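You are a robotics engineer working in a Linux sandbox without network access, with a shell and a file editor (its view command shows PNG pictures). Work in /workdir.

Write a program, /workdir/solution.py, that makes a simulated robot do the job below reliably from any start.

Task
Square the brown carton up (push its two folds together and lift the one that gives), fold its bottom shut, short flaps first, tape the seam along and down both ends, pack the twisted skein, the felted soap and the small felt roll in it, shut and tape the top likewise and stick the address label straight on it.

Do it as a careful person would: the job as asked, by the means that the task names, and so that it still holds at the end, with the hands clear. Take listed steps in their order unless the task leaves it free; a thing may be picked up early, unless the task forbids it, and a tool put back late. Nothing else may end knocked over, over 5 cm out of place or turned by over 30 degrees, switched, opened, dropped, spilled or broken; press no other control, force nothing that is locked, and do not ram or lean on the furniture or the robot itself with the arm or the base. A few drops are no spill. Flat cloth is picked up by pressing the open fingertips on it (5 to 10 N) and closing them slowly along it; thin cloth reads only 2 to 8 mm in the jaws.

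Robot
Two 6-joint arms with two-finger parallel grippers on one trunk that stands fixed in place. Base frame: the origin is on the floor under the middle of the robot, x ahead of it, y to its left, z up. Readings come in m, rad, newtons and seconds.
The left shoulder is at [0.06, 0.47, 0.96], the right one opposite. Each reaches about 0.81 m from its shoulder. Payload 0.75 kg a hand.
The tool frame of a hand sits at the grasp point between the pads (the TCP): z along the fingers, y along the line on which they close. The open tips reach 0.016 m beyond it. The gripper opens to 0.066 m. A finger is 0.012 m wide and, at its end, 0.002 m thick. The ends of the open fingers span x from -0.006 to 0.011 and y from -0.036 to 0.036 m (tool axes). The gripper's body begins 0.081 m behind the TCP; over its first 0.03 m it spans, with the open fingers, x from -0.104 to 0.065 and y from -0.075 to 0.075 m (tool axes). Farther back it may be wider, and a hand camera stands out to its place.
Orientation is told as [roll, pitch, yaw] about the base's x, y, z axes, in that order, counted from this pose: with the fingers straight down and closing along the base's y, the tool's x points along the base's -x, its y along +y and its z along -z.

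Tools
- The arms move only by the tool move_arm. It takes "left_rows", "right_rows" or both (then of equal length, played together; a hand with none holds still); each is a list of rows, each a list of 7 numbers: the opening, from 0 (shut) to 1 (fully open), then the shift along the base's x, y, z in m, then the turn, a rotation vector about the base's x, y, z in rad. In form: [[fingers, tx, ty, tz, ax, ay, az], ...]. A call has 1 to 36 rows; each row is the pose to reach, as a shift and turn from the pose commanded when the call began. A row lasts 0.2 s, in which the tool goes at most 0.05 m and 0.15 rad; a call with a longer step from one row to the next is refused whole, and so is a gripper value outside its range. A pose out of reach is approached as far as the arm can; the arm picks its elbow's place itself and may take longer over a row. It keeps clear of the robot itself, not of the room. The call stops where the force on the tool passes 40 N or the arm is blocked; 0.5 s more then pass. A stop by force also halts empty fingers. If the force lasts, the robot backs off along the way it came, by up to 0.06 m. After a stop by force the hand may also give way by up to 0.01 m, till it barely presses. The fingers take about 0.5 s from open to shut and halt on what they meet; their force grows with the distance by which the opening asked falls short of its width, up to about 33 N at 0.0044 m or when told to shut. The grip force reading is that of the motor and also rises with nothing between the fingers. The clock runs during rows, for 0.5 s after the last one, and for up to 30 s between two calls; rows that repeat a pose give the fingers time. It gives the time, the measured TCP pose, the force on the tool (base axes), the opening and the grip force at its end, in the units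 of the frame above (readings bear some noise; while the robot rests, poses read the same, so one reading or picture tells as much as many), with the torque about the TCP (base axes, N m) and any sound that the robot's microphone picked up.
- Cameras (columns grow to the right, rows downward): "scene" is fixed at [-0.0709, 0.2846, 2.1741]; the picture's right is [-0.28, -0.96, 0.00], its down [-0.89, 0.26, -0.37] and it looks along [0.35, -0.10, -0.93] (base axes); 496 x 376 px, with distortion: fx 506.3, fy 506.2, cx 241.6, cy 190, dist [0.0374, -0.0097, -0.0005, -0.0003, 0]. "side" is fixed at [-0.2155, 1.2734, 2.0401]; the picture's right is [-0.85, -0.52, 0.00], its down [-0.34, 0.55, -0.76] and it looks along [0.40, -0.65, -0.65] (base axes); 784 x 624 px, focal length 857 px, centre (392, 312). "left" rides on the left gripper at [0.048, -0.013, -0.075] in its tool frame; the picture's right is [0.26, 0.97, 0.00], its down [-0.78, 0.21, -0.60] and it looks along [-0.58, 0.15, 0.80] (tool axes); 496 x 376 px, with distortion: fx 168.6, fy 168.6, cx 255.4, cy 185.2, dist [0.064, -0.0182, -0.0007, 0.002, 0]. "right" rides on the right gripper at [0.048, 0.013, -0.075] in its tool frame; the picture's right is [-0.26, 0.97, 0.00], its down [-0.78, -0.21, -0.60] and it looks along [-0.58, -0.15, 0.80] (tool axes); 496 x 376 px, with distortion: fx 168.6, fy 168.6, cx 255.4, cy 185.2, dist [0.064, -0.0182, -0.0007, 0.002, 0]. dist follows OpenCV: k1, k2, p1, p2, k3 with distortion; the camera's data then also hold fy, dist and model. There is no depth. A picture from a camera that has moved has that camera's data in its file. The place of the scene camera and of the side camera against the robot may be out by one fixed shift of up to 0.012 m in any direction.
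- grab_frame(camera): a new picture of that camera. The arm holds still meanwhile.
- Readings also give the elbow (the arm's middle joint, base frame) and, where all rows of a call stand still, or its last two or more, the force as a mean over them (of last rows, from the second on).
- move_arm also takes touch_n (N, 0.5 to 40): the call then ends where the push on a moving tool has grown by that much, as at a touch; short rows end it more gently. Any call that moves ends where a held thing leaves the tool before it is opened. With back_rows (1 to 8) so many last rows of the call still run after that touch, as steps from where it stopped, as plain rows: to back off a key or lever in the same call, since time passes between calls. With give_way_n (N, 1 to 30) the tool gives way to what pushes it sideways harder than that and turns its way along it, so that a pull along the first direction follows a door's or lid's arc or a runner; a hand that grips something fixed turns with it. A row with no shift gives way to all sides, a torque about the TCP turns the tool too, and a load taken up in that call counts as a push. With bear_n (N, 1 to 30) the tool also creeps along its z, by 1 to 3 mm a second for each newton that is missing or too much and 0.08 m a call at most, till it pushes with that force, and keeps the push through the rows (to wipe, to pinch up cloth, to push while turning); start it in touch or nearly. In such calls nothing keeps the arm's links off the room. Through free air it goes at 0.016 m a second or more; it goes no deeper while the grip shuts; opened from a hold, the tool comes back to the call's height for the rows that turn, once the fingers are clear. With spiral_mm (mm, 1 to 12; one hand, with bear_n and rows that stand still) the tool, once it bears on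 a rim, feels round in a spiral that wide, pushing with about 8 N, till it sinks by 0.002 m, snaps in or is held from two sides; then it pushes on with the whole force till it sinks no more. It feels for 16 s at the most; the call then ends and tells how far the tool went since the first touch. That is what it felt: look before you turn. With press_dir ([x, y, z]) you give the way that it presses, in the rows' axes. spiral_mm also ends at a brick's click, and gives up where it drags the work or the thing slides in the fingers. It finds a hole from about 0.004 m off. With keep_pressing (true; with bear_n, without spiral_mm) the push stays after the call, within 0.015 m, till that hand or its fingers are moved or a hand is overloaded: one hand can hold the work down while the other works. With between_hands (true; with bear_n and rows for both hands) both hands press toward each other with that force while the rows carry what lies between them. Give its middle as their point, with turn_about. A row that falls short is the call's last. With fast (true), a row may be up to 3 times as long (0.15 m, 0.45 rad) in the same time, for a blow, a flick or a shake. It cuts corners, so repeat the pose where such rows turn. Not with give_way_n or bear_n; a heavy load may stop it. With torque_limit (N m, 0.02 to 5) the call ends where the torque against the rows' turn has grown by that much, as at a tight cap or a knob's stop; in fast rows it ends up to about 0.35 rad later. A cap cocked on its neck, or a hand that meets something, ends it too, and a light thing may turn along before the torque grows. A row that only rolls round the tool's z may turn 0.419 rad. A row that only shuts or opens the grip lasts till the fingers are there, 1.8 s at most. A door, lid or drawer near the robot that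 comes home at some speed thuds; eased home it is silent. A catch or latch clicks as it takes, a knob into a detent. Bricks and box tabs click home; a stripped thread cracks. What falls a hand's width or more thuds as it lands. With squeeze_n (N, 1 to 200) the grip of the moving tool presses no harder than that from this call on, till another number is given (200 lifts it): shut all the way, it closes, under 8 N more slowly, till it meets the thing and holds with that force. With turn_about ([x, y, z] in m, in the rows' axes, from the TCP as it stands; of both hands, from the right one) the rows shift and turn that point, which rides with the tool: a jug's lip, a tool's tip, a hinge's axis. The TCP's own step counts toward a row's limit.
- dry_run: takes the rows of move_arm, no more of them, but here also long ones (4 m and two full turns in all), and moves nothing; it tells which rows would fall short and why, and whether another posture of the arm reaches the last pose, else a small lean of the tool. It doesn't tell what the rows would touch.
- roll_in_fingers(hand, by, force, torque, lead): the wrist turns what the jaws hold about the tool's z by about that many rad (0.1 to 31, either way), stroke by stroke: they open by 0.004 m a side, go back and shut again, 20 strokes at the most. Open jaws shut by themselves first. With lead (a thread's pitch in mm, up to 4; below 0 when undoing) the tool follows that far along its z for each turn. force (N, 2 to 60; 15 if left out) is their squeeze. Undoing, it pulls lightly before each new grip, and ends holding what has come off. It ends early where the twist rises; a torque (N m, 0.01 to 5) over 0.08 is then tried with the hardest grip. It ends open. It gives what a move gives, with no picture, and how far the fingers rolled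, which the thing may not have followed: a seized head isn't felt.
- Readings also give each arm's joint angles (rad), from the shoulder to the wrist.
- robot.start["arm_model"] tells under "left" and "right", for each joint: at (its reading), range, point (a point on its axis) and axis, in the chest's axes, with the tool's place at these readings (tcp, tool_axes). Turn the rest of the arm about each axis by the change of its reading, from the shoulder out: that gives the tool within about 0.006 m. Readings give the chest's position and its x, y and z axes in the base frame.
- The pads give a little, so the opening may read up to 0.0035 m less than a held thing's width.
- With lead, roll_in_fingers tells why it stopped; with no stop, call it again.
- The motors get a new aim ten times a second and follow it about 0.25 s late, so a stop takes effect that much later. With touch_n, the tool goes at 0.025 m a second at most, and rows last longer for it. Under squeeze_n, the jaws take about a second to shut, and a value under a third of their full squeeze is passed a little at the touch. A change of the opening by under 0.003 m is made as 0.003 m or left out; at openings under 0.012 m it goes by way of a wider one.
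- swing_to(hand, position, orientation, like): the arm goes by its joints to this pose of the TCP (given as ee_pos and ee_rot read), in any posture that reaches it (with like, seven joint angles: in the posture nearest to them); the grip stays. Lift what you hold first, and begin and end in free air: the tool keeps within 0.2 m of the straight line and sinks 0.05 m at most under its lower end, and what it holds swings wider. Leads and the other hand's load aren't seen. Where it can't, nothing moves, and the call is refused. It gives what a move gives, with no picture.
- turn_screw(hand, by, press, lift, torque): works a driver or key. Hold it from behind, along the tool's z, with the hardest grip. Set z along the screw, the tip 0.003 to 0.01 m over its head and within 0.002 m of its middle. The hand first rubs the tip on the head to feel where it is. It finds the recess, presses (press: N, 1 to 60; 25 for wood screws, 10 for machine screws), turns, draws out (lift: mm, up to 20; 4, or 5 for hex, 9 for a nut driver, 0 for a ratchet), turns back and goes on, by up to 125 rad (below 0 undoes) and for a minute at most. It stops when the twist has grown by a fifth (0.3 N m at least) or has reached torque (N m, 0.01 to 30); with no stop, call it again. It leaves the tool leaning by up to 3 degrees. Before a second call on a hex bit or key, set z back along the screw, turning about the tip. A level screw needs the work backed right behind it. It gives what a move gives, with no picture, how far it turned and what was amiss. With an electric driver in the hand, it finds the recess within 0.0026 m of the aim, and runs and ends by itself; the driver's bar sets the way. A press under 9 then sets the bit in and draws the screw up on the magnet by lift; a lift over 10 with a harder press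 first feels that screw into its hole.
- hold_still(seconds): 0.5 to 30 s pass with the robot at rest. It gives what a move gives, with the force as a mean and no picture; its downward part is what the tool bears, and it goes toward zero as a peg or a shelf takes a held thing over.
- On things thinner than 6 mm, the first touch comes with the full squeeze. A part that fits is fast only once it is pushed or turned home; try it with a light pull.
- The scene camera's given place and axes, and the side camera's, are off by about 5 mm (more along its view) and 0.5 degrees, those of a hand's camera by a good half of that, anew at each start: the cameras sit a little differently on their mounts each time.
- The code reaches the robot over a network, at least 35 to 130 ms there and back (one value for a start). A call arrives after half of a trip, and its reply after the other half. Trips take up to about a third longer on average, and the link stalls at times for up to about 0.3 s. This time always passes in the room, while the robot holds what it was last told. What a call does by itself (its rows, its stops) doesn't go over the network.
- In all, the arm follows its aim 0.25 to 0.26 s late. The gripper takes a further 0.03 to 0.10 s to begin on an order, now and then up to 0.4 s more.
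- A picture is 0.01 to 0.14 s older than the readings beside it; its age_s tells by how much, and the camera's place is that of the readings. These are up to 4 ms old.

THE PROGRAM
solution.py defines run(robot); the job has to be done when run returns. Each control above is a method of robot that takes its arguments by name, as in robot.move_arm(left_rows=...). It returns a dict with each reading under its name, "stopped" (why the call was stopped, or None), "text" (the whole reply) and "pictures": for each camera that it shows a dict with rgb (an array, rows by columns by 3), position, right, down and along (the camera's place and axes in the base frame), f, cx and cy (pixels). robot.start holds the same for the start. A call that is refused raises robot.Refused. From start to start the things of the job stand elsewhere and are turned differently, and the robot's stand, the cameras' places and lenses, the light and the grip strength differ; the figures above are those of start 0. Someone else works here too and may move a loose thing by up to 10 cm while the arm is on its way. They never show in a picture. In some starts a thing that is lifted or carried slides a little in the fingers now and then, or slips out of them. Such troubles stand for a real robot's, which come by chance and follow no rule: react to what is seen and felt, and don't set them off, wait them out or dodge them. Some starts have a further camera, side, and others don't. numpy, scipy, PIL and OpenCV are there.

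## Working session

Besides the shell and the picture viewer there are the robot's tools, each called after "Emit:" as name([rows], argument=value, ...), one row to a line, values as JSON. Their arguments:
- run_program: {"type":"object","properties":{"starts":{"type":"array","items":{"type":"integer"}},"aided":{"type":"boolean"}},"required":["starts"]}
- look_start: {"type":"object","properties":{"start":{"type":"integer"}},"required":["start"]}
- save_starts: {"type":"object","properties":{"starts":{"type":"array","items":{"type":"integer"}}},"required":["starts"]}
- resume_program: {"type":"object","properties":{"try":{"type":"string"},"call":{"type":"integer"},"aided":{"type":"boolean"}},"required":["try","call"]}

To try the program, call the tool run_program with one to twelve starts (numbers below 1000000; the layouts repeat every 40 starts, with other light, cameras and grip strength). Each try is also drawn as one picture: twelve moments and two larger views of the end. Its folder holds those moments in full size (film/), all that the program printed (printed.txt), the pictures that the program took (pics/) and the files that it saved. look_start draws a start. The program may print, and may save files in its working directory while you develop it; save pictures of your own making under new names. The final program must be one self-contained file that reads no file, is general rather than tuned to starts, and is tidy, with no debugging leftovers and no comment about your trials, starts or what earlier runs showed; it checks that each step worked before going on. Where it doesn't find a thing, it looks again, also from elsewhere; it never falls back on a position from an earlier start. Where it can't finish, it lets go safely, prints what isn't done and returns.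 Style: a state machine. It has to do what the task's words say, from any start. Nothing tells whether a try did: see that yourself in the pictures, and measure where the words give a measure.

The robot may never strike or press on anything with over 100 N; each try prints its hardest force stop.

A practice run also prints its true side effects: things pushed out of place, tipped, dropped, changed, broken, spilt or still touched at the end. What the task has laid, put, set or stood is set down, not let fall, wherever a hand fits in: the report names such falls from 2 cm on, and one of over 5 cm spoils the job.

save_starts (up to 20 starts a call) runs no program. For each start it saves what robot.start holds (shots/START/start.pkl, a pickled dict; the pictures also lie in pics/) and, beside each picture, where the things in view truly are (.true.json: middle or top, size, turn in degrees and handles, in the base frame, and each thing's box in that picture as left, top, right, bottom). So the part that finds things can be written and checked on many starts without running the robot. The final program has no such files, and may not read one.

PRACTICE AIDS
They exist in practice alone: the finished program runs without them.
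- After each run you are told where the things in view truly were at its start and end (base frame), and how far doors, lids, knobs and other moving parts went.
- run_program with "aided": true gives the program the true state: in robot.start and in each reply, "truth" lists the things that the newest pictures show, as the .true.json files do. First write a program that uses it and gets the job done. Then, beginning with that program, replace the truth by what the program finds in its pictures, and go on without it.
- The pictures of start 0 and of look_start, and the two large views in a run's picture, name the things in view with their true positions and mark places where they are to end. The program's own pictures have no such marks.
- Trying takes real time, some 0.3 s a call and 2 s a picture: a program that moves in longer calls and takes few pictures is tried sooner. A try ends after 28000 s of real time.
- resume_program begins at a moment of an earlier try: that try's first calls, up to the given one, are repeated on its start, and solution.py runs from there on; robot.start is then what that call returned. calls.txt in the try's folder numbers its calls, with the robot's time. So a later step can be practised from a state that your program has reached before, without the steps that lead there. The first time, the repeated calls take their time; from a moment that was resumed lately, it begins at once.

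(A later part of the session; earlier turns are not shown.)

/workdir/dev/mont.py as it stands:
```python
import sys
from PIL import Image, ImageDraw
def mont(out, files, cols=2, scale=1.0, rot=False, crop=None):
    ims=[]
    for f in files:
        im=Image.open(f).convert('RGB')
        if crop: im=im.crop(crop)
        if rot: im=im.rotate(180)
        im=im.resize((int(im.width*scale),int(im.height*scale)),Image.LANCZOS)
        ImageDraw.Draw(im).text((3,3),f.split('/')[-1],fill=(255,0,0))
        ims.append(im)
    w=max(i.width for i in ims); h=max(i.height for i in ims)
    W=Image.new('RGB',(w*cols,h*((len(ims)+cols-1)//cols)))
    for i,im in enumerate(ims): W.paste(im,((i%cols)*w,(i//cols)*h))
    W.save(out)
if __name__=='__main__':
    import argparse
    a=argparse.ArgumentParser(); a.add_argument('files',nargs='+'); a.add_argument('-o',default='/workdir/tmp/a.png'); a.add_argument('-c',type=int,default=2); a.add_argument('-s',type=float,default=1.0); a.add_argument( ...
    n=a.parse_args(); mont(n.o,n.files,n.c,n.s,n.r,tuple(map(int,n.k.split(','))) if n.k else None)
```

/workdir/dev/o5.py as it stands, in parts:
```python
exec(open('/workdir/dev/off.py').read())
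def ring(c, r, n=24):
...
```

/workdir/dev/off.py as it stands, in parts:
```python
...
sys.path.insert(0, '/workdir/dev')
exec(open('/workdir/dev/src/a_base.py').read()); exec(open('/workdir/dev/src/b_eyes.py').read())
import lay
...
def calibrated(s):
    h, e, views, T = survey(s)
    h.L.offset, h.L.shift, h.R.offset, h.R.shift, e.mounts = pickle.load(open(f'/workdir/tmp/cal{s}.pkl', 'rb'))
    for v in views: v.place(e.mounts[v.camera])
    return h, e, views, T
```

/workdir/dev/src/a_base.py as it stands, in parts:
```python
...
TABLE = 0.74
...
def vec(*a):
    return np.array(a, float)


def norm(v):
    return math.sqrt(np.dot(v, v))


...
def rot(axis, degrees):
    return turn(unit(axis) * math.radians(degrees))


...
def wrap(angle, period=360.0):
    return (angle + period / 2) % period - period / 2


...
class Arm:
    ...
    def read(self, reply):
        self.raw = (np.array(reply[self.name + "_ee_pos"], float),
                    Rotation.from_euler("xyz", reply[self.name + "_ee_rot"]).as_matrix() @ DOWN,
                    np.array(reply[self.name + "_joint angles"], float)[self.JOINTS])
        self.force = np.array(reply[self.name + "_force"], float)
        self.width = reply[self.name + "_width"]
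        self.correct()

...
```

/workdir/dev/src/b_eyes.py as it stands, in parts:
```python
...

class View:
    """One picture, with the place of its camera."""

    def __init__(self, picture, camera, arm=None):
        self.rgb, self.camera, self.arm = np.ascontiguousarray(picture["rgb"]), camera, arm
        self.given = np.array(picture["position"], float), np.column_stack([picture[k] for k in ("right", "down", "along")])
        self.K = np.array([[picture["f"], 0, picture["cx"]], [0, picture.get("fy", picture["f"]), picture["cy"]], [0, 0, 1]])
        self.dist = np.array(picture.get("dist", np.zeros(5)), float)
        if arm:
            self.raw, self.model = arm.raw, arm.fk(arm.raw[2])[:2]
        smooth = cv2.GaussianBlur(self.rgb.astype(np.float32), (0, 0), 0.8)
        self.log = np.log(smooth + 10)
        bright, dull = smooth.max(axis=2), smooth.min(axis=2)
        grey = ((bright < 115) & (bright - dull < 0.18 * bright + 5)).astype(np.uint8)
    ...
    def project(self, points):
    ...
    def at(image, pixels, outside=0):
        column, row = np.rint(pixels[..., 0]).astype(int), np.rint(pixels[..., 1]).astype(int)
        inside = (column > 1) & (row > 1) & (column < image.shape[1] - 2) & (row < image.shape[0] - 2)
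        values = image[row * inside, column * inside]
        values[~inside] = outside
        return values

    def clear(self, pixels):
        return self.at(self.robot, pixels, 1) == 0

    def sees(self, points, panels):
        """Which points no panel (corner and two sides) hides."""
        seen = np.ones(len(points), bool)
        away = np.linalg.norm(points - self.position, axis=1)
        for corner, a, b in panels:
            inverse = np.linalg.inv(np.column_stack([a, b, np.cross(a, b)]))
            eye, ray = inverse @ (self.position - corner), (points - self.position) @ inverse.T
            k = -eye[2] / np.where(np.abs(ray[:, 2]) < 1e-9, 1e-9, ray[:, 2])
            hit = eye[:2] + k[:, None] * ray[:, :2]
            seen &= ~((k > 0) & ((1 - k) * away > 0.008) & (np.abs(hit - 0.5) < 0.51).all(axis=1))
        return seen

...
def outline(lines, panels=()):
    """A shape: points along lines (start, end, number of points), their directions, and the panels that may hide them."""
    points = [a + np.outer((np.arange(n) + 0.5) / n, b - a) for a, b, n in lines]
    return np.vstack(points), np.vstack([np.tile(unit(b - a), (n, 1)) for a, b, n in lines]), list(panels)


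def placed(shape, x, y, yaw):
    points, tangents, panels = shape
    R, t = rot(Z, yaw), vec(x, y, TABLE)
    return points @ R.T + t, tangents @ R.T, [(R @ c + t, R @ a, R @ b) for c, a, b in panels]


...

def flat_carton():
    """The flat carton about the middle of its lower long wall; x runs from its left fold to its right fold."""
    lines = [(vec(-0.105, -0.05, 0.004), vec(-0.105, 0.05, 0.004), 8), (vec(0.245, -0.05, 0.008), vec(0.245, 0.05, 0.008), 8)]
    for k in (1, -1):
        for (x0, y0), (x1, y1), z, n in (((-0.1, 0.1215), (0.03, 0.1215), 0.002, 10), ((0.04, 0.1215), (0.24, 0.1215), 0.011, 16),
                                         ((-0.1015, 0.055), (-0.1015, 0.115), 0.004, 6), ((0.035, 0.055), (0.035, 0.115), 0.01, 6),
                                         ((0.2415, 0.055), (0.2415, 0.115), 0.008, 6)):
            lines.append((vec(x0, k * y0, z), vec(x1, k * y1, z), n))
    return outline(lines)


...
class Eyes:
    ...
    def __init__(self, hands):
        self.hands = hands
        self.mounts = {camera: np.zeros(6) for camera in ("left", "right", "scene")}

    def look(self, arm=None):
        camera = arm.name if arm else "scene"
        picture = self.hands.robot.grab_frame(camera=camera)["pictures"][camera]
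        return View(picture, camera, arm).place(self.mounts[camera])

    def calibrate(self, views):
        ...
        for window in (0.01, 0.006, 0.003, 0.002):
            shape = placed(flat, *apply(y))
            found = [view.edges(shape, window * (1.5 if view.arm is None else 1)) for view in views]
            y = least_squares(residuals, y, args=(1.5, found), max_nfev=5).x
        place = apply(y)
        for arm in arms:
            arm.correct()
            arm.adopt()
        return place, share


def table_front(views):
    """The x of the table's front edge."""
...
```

View /workdir/tmp/a.png

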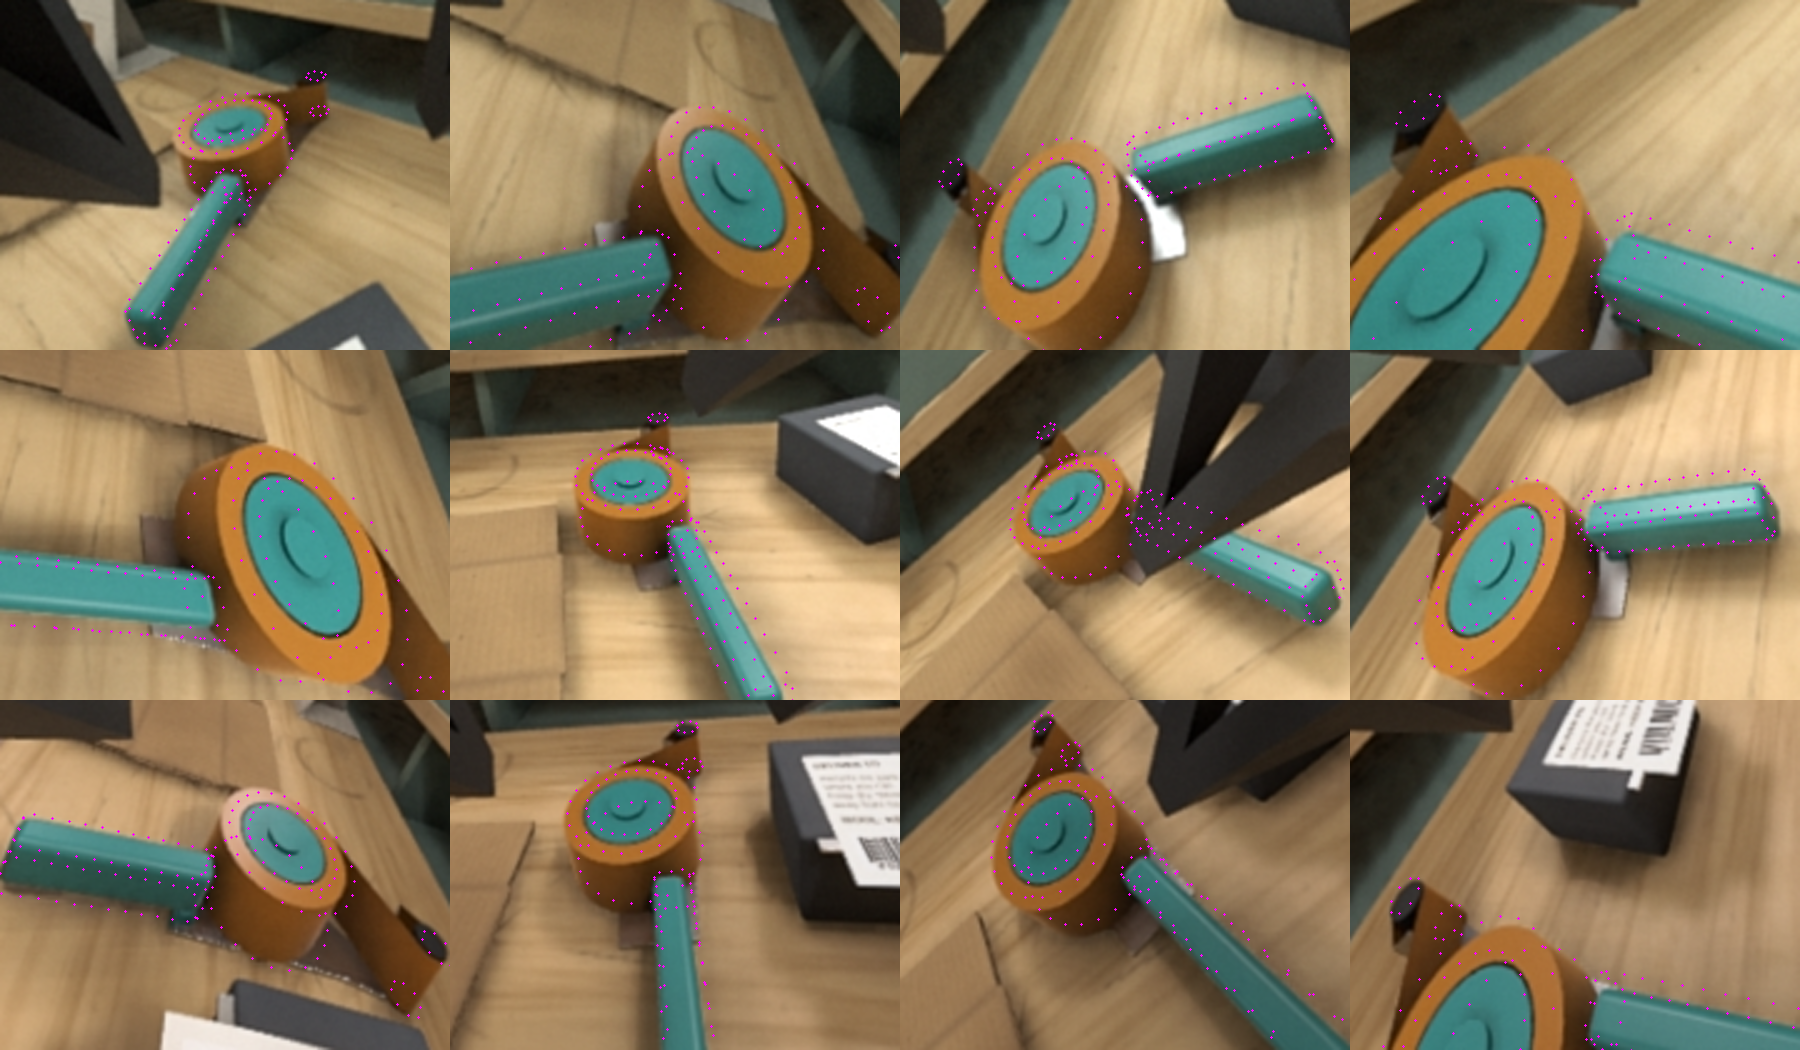

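```bash
cd /workdir; for r in 047 048 049 050 051; do echo $r $(ls runs/${r}_start2/pics/ | grep -E "right|left|scene" | grep png | tr '\n' ' '); done; grep -h "off \[" runs/047_start2/printed.txt runs/048_start2/printed.txt runs/049_start2/printed.txt runs/050_start2/printed.txt runs/051_start2/printed.txt | cut -c1-170
```

```text
047 193_right.png 218_left.png 219_right.png 220_scene.png
048 247_scene.png
049 247_scene.png
050 250_scene.png
051 273_left.png 274_scene.png 277_left.png
    s,n,z [-120.   -7.  -14.] psi -91 box [0.37  0.017] 155.0 [91, 90] off [ 9.  9. -7.] F [-10. -11. -12.]
   a s,n,z [-120.   -1.   -1.] psi -90 box [0.37  0.017] 155.0 [91, 90] off [ 1.  0. -1.] F [-8. -8. -9.]
   b s,n,z [-115.    1.    4.] psi -90 box [0.37  0.017] 155.0 [91, 90] off [ 1.  0. -1.] F [10.  5. -2.]
   c s,n,z [-115.    4.    2.] psi -90 box [0.37  0.017] 155.0 [91, 90] off [ 1. -2. -2.] F [9. 3. 1.]
   d s,n,z [-119.   14.  -19.] psi -95 box [0.37  0.017] 155.0 [91, 90] off [ 3. 13. -1.] F [20.  9.  2.]
   mid s,n,z [-119.   16.  -17.] psi -102 box [0.365 0.013] 154.0 [91, 90] off [ 2. 23.  5.] F [19.  4. -0.]
   left off s,n,z [-122.   30.  -15.] psi -90 box [0.312 0.107] 134.0 [67, 56] off [ -3. -26.   3.] F [10.  9. -1.]
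   steady s,n,z [-124.   64.   -4.] psi -103 box [0.383 0.084] 108.0 [53, 90] off [-13. -30.  53.] F [ 4.  2. -1.]
   0.02 s,n,z [-97. 113. -10.] psi -110 box [0.381 0.084] 107.0 [53, 90] off [-21. -30.  70.] F [ 9. 12.  0.]
   0.05 s,n,z [-59.  98. -23.] psi -117 box [0.384 0.085] 108.0 [53, 90] off [-9. -1. 27.] F [ 3.  9. -1.]
   0.08 s,n,z [-20.  96. -27.] psi -124 box [0.384 0.085] 108.0 [53, 90] off [-7. -5. -0.] F [ 0.  0. -1.]
   0.1 s,n,z [-13. 103. -23.] psi -141 box [0.384 0.085] 108.0 [53, 90] off [-3.  6. -1.] F [ 1. -7. -4.]
   e s,n,z [  5. 118. -25.] psi -145 box [0.384 0.085] 108.0 [53, 90] off [-1. -0. -0.] F [ 2. -8. -3.]
   f s,n,z [ -6. 105. -42.] psi -151 box [0.384 0.085] 108.0 [53, 90] off [-1.  0. -0.] F [ 1. -2. -3.]
   -0.035 s,n,z [ -3. 106. -62.] psi -151 box [0.384 0.085] 108.0 [53, 90] off [-1. -2.  1.] F [-0.  0.  0.]
   -0.055 s,n,z [ -3. 106. -82.] psi -151 box [0.384 0.085] 108.0 [53, 90] off [-2. -2.  1.] F [-1.  1. -1.]
    s,n,z [-124.   -6.  -52.] psi -89 box [0.37  0.017] 155.0 [91, 90] off [ 9.  7. -8.] F [-11.  -8. -10.]
   pressed s,n,z [-121.   -3.  -67.] psi -96 box [0.37  0.017] 155.0 [91, 90] off [-1.  1. -1.] F [15. 10. -1.]
   -30 s,n,z [-121.   -3.  -42.] psi -100 box [0.37  0.017] 155.0 [91, 90] off [-3.  2. -2.] F [ 4.  0. -8.]
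   -10 s,n,z [-122.   -2.  -23.] psi -109 box [0.37  0.017] 155.0 [91, 90] off [-1.  1. -1.] F [ 7.  4. -5.]
   a s,n,z [-121.   -3.   -7.] psi -114 box [0.37  0.017] 155.0 [91, 90] off [-4.  0. -2.] F [12. 11.  0.]
   b s,n,z [-113.   -5.    8.] psi -118 box [0.37  0.017] 155.0 [91, 90] off [-5.  1. -3.] F [ 8.  8. -2.]
   c s,n,z [-95.  -8.  10.] psi -119 box [0.37  0.017] 155.0 [91, 90] off [-6. -0. -5.] F [ 7. 12.  1.]
   d s,n,z [-78.  -2.  11.] psi -121 box [0.37  0.017] 155.0 [91, 90] off [-6.  2. -3.] F [6. 9. 5.]
   mid s,n,z [-51.  -4.  11.] psi -113 box [0.37  0.017] 155.0 [91, 90] off [ 2.  1. -2.] F [-1. -4.  4.]
   left off s,n,z [-47.  14.  10.] psi -112 box [0.373 0.037] 149.0 [91, 90] off [0. 0. 4.] F [-4. -8.  2.]
   steady s,n,z [-43.  13.  11.] psi -112 box [0.375 0.027] 149.0 [91, 90] off [0. 1. 9.] F [-4. -6.  2.]
   0.0 s,n,z [-12.  17.  11.] psi -112 box [0.375 0.027] 149.0 [91, 90] off [-1. -1.  9.] F [-2. -8.  0.]
   0.03 s,n,z [17. 13. 10.] psi -116 box [0.375 0.027] 149.0 [91, 90] off [-2. -1. -0.] F [2. 8. 8.]
   0.06 s,n,z [51. 14. 11.] psi -126 box [0.375 0.026] 149.0 [91, 90] off [-3.  1. -2.] F [-1. -9. -0.]
   0.08 s,n,z [69. 16. 10.] psi -137 box [0.375 0.026] 149.0 [91, 90] off [-1.  2. -2.] F [ -0. -10.  -1.]
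   0.1 s,n,z [92. 21. 11.] psi -152 box [0.375 0.026] 149.0 [91, 90] off [-3.  4. -0.] F [  3. -11.  -1.]
   e s,n,z [126.  27. -10.] psi -152 box [0.375 0.026] 149.0 [91, 90] off [-0. -5.  3.] F [  3. -16.  -6.]
   f s,n,z [125.  20. -31.] psi -156 box [0.374 0.026] 149.0 [91, 90] off [-2. -6. -1.] F [-4.  3. -2.]
   -0.035 s,n,z [124.  18. -48.] psi -157 box [0.374 0.026] 149.0 [91, 90] off [-0. -2. -2.] F [-3.  4. -2.]
   -0.055 s,n,z [125.  19. -69.] psi -157 box [0.374 0.026] 149.0 [91, 90] off [-1. -3. -2.] F [-4.  3. -2.]
    s,n,z [-124.   -6.  -52.] psi -89 box [0.37  0.017] 155.0 [91, 90] off [ 9.  7. -8.] F [-11.  -8. -10.]
   pressed -5.6 s,n,z [-122.   -5.  -64.] psi -97 box [0.37  0.017] 155.0 [91, 90] off [ 1.  7. -1.] F [17. 10. -0.]
   -30 -4.8 s,n,z [-121.   -4.  -45.] psi -98 box [0.37  0.017] 155.0 [91, 90] off [ 0.  7. -1.] F [ 6. -1. -8.]
   -10 -5.5 s,n,z [-122.   -3.  -23.] psi -102 box [0.37  0.017] 155.0 [91, 90] off [-0.  2.  0.] F [ 9.  2. -6.]
   a -4.8 s,n,z [-114.   -9.    3.] psi -110 box [0.37  0.017] 155.0 [91, 90] off [-3.  1. -2.] F [10.  5.  2.]
   b s,n,z [-91. -13.  10.] psi -113 box [0.37  0.017] 155.0 [91, 90] off [-5. -1. -3.] F [10. 14.  2.]
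   c s,n,z [-93.  -6.  11.] psi -115 box [0.37  0.017] 155.0 [91, 90] off [-6. -1. -3.] F [ 3.  5. -2.]
   d s,n,z [-75.  -2.  10.] psi -116 box [0.37  0.017] 155.0 [91, 90] off [-7. -2. -5.] F [3. 4. 4.]
   mid s,n,z [-48.   0.  11.] psi -112 box [0.37  0.017] 155.0 [91, 90] off [-0.  0.  1.] F [-2. -6.  2.]
   left off s,n,z [-47.   3.  11.] psi -112 box [0.371 0.02 ] 155.0 [91, 90] off [ 1.  1. -0.] F [-3. -7.  3.]
   steady s,n,z [-34.  -1.  11.] psi -112 box [0.378 0.01 ] 154.0 [91, 90] off [0. 0. 2.] F [-2. -6.  4.]
   0.0 s,n,z [-16.   0.  11.] psi -112 box [0.378 0.01 ] 154.0 [91, 90] off [1. 1. 0.] F [4. 8. 8.]
   0.03 s,n,z [13. -0. 11.] psi -117 box [0.378 0.009] 154.0 [91, 90] off [-3.  0.  0.] F [-0. -5.  4.]
   0.06 s,n,z [45. -1. 11.] psi -127 box [0.377 0.009] 154.0 [91, 90] off [-2.  1. -1.] F [-0. -8.  1.]
   0.08 s,n,z [66. -3. 11.] psi -137 box [0.377 0.009] 154.0 [91, 90] off [-2.  2. -2.] F [  2. -10.  -0.]
   0.1 s,n,z [90.  1. 10.] psi -152 box [0.377 0.009] 154.0 [91, 90] off [-2.  3.  0.] F [  1. -12.   0.]
   e s,n,z [127.   1. -12.] psi -151 box [0.377 0.009] 154.0 [91, 90] off [-1. -7.  0.] F [ 2. -6. -4.]
   f 5.0 s,n,z [121.  -2. -24.] psi -155 box [0.378 0.009] 154.0 [91, 90] off [-2. -8.  1.] F [-5.  0. -1.]
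   -0.025 7.6 s,n,z [121.  -3. -40.] psi -157 box [0.381 0.008] 155.0 [91, 90] off [-1. -2. -0.] F [-7.  5. -1.]
   -0.045 3.7 s,n,z [122.  -4. -58.] psi -157 box [0.381 0.008] 155.0 [91, 90] off [-2. -3. -0.] F [-4. -2. -1.]
    s,n,z [122.  -5. -58.] psi -157 box [0.381 0.008] 155.0 [91, 90] off [-10.  -0. -13.] F [-4. -3. -3.]
   lower 11.5 s,n,z [122.  -1. -91.] psi -158 box [0.383 0.009] 156.0 [91, 90] off [-1. -1. -3.] F [-9. 18. -8.]
   -150 9.5 s,n,z [122.  -4. -81.] psi -150 box [0.383 0.009] 156.0 [91, 90] off [-0. -5. -5.] F [-7. 16. -8.]
   -143 7.7 s,n,z [123.  -2. -82.] psi -143 box [0.383 0.009] 156.0 [91, 90] off [ 1. -8. -4.] F [-6. 12. -6.]
   -136 8.1 s,n,z [123.  -4. -81.] psi -136 box [0.383 0.009] 156.0 [91, 90] off [ 1. -8. -5.] F [-5. 16. -4.]
   -128 9.1 s,n,z [128.  -5. -76.] psi -129 box [0.383 0.009] 156.0 [91, 90] off [ 3. -7. -5.] F [-6. 15. -2.]
   away 0.01 -0.7 s,n,z [132.  -3. -73.] psi -129 box [0.383 0.009] 156.0 [91, 90] off [ 2. -9. -6.] F [-0. -5. -4.]
   away 0.03 -3.9 s,n,z [154.  -1. -73.] psi -129 box [0.383 0.009] 156.0 [91, 90] off [ 3. -8. -3.] F [  2. -12.  -5.]
   up s,n,z [157.   4.  43.] psi -122 box [0.383 0.009] 156.0 [91, 90] off [ 7. -5.  1.] F [  1. -14. -10.]
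```

```bash
cd /workdir; python3 dev/mont.py -r -c 3 runs/047_start2/pics/193_right.png runs/047_start2/pics/218_left.png runs/047_start2/pics/219_right.png -o tmp/b.png; python3 dev/mont.py -c 3 runs/047_start2/pics/220_scene.png runs/050_start2/pics/250_scene.png runs/051_start2/pics/274_scene.png -o tmp/c.png; python3 dev/mont.py -c 1 tmp/b.png tmp/c.png
```

```text
(no output)
```

View /workdir/tmp/a.png

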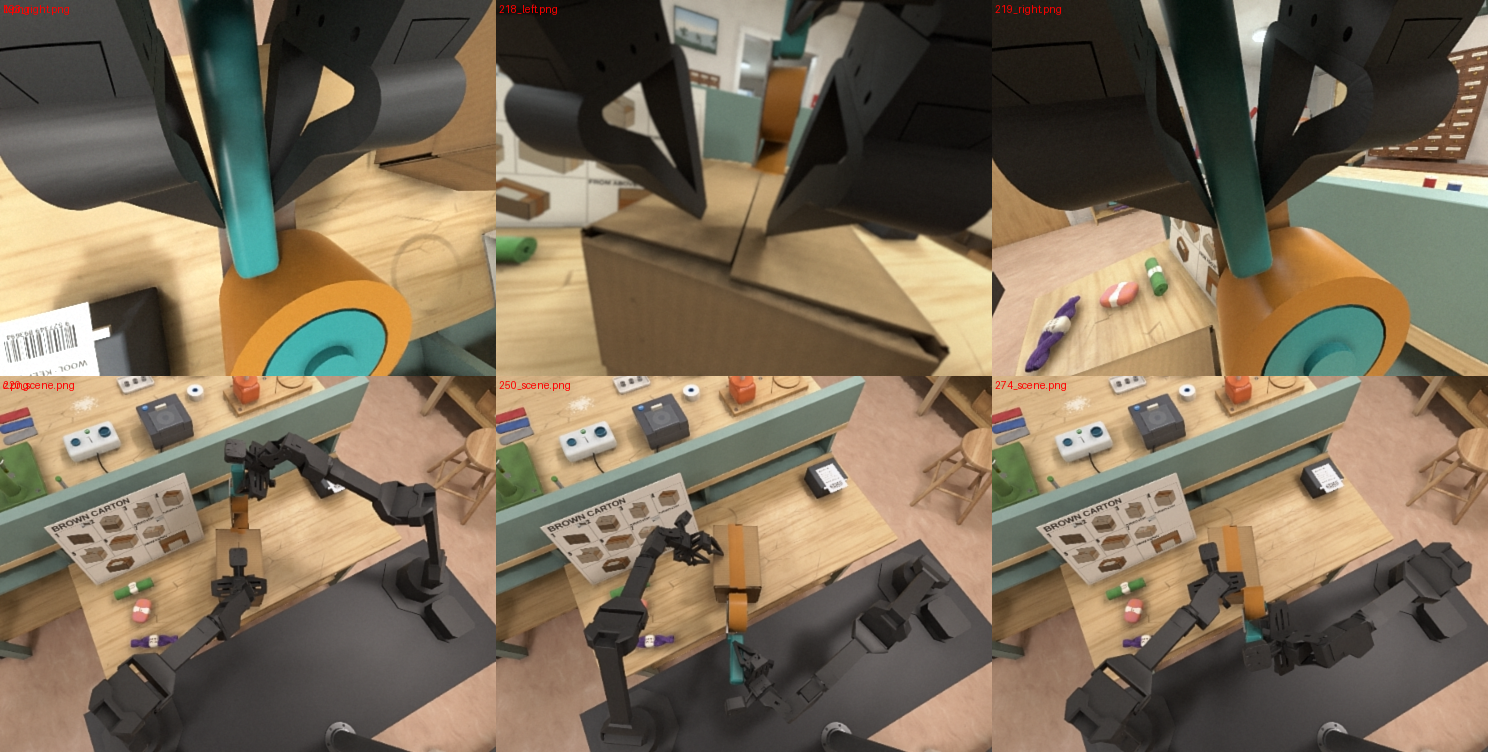

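```bash
cd /workdir; export OMP_NUM_THREADS=1; python3 - <<'E'
s=open('dev/src/b_eyes.py').read()
s=s.replace('''class View:
    """One picture, with the place of its camera."""

    def __init__(self, picture, camera, arm=None):
        self.rgb, self.camera, self.arm = np.ascontiguousarray(picture["rgb"]), camera, arm
''','''CARD = vec(170, 136, 99)
# Lowest and highest hue, saturation and brightness, once the carton has been made to look like CARD.
COLOURS = {"purple": ((240, 0.22, 30), (325, 1, 300)), "pink": ((335, 0.3, 120), (376, 1, 400)),
           "green": ((80, 0.28, 45), (140, 1, 300)), "teal": ((152, 0.34, 55), (200, 1, 300)),
           "orange": ((15, 0.58, 50), (42, 1, 400)), "white": ((0, 0, 150), (360, 0.17, 600))}
# Parts of things: colour, height, middle, half sizes, corner radius, and half the width of a paper band round it.
PARTS = {"skein": [("purple", 0.018, (0, 0), (0.075, 0.018), 0.016, 0.018)],
         "roll": [("green", 0.019, (0, 0), (0.065, 0.019), 0.004, 0.018)],
         "soap": [("pink", 0.016, (0, 0), (0.041, 0.027), 0.018, 0.012)],
         "gun": [("teal", 0.054, (0.04, 0.0085), (0.037, 0.037), 0.037, 0), ("teal", 0.029, (-0.093, -0.018), (0.06, 0.012), 0.004, 0)],
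         "label": [("white", 0.075, (0, 0), (0.057, 0.038), 0, 0)]}


class View:
    """One picture, with the place of its camera."""

    def __init__(self, picture, camera, arm=None, gain=1.0):
        self.rgb, self.camera, self.arm, self.gain = np.ascontiguousarray(picture["rgb"]), camera, arm, gain
''')
s=s.replace('''    def sees(self, points, panels):''','''    def mask(self, colour):
        """Which pixels have this colour; dark print counts as part of white paper."""
        hsv = cv2.cvtColor((cv2.GaussianBlur(self.rgb, (0, 0), 0.6) * self.gain).astype(np.float32), cv2.COLOR_RGB2HSV)
        low, high = COLOURS[colour]
        hsv[..., 0] = (hsv[..., 0] - low[0]) % 360 + low[0]
        mask = ((hsv >= low) & (hsv <= high)).all(axis=2).astype(np.uint8)
        if colour == "white":
            cv2.drawContours(mask, cv2.findContours(mask, cv2.RETR_EXTERNAL, cv2.CHAIN_APPROX_SIMPLE)[0], -1, 1, -1)
        return mask

    def shows(self, colour, points):
        """1 where points have this colour, -1 where they have another, 0 where they can't be seen."""
        pixels = self.project(points)
        return np.where(self.at(self.mask(colour), pixels) > 0, 1.0, -1.0 * self.clear(pixels))

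    def sees(self, points, panels):''')
s=s.replace('''def flat_carton():''','''def stencil(part, yaw, cell, size):
    """Weights on a grid: 1 on the turned part, -1 in a margin round it."""
    _, _, middle, half, radius, band = part
    steps = cell * np.arange(-size, size + 1)
    local = np.abs(np.stack(np.meshgrid(steps, steps, indexing="ij"), axis=-1) @ rot(Z, yaw)[:2, :2] - middle)
    out = local - half + radius
    gap = np.linalg.norm(np.maximum(out, 0), axis=2) + np.minimum(out.max(axis=2), 0) - radius
    weight = np.interp(gap, [-0.004, 0.004, 0.009, 0.013], [1, -1, -1, 0])
    return (weight * (local[..., 0] >= band)).astype(np.float32)


def spot(name, views, guess, span):
    """The place (x, y, yaw) of a thing on the table within a span of a guess, by its colours; and how well it shows."""
    parts = PARTS[name]
    radius = max(norm(np.abs(part[2]) + part[3]) for part in parts) + 0.013
    place, yaws = vec(*guess[:2], 0), np.arange(-90, 90, 7.5)
    for cell, span in ((0.005, span), (0.002, 0.016)):
        size, reach = round(radius / cell), round(span / cell)
        steps = cell * np.arange(-size - reach, size + reach + 1)
        grid = np.stack(np.meshgrid(place[0] + steps, place[1] + steps, [TABLE], indexing="ij"), axis=-1)[:, :, 0]
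        scores, whole = 0.0, 0.0
        for part in parts:
            shown = np.array([view.shows(part[0], grid + part[1] * Z) for view in views])
            seen = np.abs(shown).sum(axis=0)
            evidence = ((shown.sum(axis=0) + seen) / (2 * seen + 1e-6) - 0.3 * (seen > 0)).astype(np.float32)
            stencils = [stencil(part, place[2] + yaw, cell, size) for yaw in yaws]
            scores = scores + np.array([cv2.matchTemplate(evidence, s, cv2.TM_CCORR) for s in stencils])
            whole += (stencils[0] * ((stencils[0] > 0) - 0.3)).sum()
        weight = np.maximum(0.0, scores - scores.max() + (1e-6 if cell > 0.002 else 0.04) * whole)
        shifts = steps[size:-size]
        place += [np.sum(weight * axis) / weight.sum() for axis in (shifts[:, None], shifts, yaws[:, None, None])]
        yaws = np.arange(-15, 15.1, 1.5)
    return place, scores.max() / whole


def flat_carton():''')
s=s.replace('''        self.mounts = {camera: np.zeros(6) for camera in ("left", "right", "scene")}
''','''        self.mounts = {camera: np.zeros(6) for camera in ("left", "right", "scene")}
        self.gains = dict.fromkeys(self.mounts, 1.0)
''')
s=s.replace("return View(picture, camera, arm).place(self.mounts[camera])","return View(picture, camera, arm, self.gains[camera]).place(self.mounts[camera])")
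s=s.replace('''        return place, share


def table_front''','''        self.balance(views, place)
        return place, share

    def balance(self, views, place):
        """Even out each camera's brightness and colour cast on the flat carton."""
        face = outline([(vec(-0.1, y, 0.008), vec(0.24, y, 0.008), 16) for y in (-0.09, -0.03, 0.03, 0.09)])
        points, seen = placed(face, *place)[0], {camera: [np.zeros((0, 3))] for camera in self.gains}
        for view in views:
            pixels = view.project(points)
            seen[view.camera].append(view.at(view.rgb, pixels)[view.clear(pixels)])
        for camera, colours in seen.items():
            if sum(map(len, colours)) > 10:
                self.gains[camera] = CARD / np.median(np.vstack(colours), axis=0)
        for view in views:
            view.gain = self.gains[view.camera]


def table_front''')
open('dev/src/b_eyes.py','w').write(s)
s=open('dev/off.py').read()
s=s.replace("    for v in views: v.place(e.mounts[v.camera])\n","    for v in views: v.place(e.mounts[v.camera])\n    e.balance(views, (*T['brown carton']['centre'][:2], T['brown carton']['yaw']))\n")
open('dev/off.py','w').write(s)
E
cat > dev/o6.py <<'E'
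exec(open('/workdir/dev/off.py').read())
N = dict(skein='twisted skein', roll='small felt roll', soap='felted soap', gun='teal tape gun', label='address label')
for s in (0, 3, 5, 6, 10, 22, 26, 39):
    h, e, views, T = calibrated(s); out = []; t0 = time.time()
    for k, n in N.items():
        g = (0.44, 0.38) if k in ('skein', 'roll', 'soap') else (0.48, -0.33)
        o = k
        for vs in ([v for v in views if v.camera != ('right' if g[1] > 0 else 'left')], views[-1:]):
            p, sc = spot(k, vs, g, 0.28)
            if n in T:
                t = T[n]; d = (p[:2] - t['centre'][:2]) * 1000
                o += f" {d[0]:.0f},{d[1]:.0f},{wrap(p[2] - t['yaw'] - 90 * (k == 'label'), 180):.0f} {sc:.2f}"
            else: o += f" ? {sc:.2f}"
        out.append(o)
    print(s, ' | '.join(out), f'{time.time() - t0:.0f}s')
E
python3 dev/o6.py
```

```text
0 skein -4,-2,2 0.76 -5,-3,2 0.81 | roll -6,-2,-0 0.88 -5,-3,0 0.82 | soap -3,-0,-1 0.87 2,-3,-33 0.37 | gun -10,4,-0 0.63 -1,8,2 0.14 | label -7,3,0 0.83 -4,3,0 0.95 2s
3 skein -3,-1,1 0.81 -0,2,0 0.72 | roll -2,-3,1 0.85 -3,-1,1 0.96 | soap -3,-0,1 0.90 -2,2,0 0.93 | gun -9,-0,-0 0.81 -8,4,0 0.79 | label -3,1,0 0.80 -22,35,-82 0.18 2s
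5 skein 2,-1,0 0.70 2,-3,1 0.75 | roll 2,-4,0 0.80 -1,-3,0 0.93 | soap 3,-2,1 0.86 1,-1,0 0.91 | gun -6,-0,-1 0.74 -2,5,0 0.79 | label -2,-0,1 0.80 -0,6,0 0.85 2s
6 skein -1,-5,0 0.68 -4,-7,-0 0.79 | roll -0,-2,-0 0.81 -3,-8,-0 0.87 | soap -1,-4,-4 0.75 -4,-7,1 0.90 | gun -10,3,-0 0.74 -1,4,0 0.67 | label -6,5,-0 0.95 -2,5,0 0.96 2s
10 skein -2,-0,0 0.74 -3,-1,-0 0.81 | roll 0,-2,0 0.85 -1,-2,2 0.66 | soap -1,-0,2 0.93 -2,0,2 0.97 | gun -11,1,-1 0.72 -5,9,1 0.49 | label -8,2,-0 0.83 -8,1,-1 0.86 2s
22 skein -2,-0,-1 0.72 -1,-1,-0 0.69 | roll 5,-3,1 0.78 -2,-2,2 0.89 | soap -1,-0,-2 0.86 -3,-0,-0 0.90 | gun -8,2,-1 0.73 -3,9,1 0.71 | label -4,2,0 0.76 -3,10,-0 0.86 2s
26 skein -4,-0,-1 0.80 -5,-2,0 0.84 | roll 8,-3,-0 0.70 -2,-3,-0 0.91 | soap 1,0,2 0.68 -4,-1,0 0.96 | gun ? 0.65 ? 0.53 | label -4,-0,-0 0.94 -2,2,-0 0.89 2s
39 skein -2,-3,0 0.79 -2,-4,0 0.82 | roll 0,0,-0 0.80 -3,-6,0 0.92 | soap -2,-3,2 0.89 -3,-4,2 0.96 | gun -9,-0,0 0.74 -3,0,1 0.84 | label -3,0,-0 0.89 -1,0,-1 0.86 2s
```

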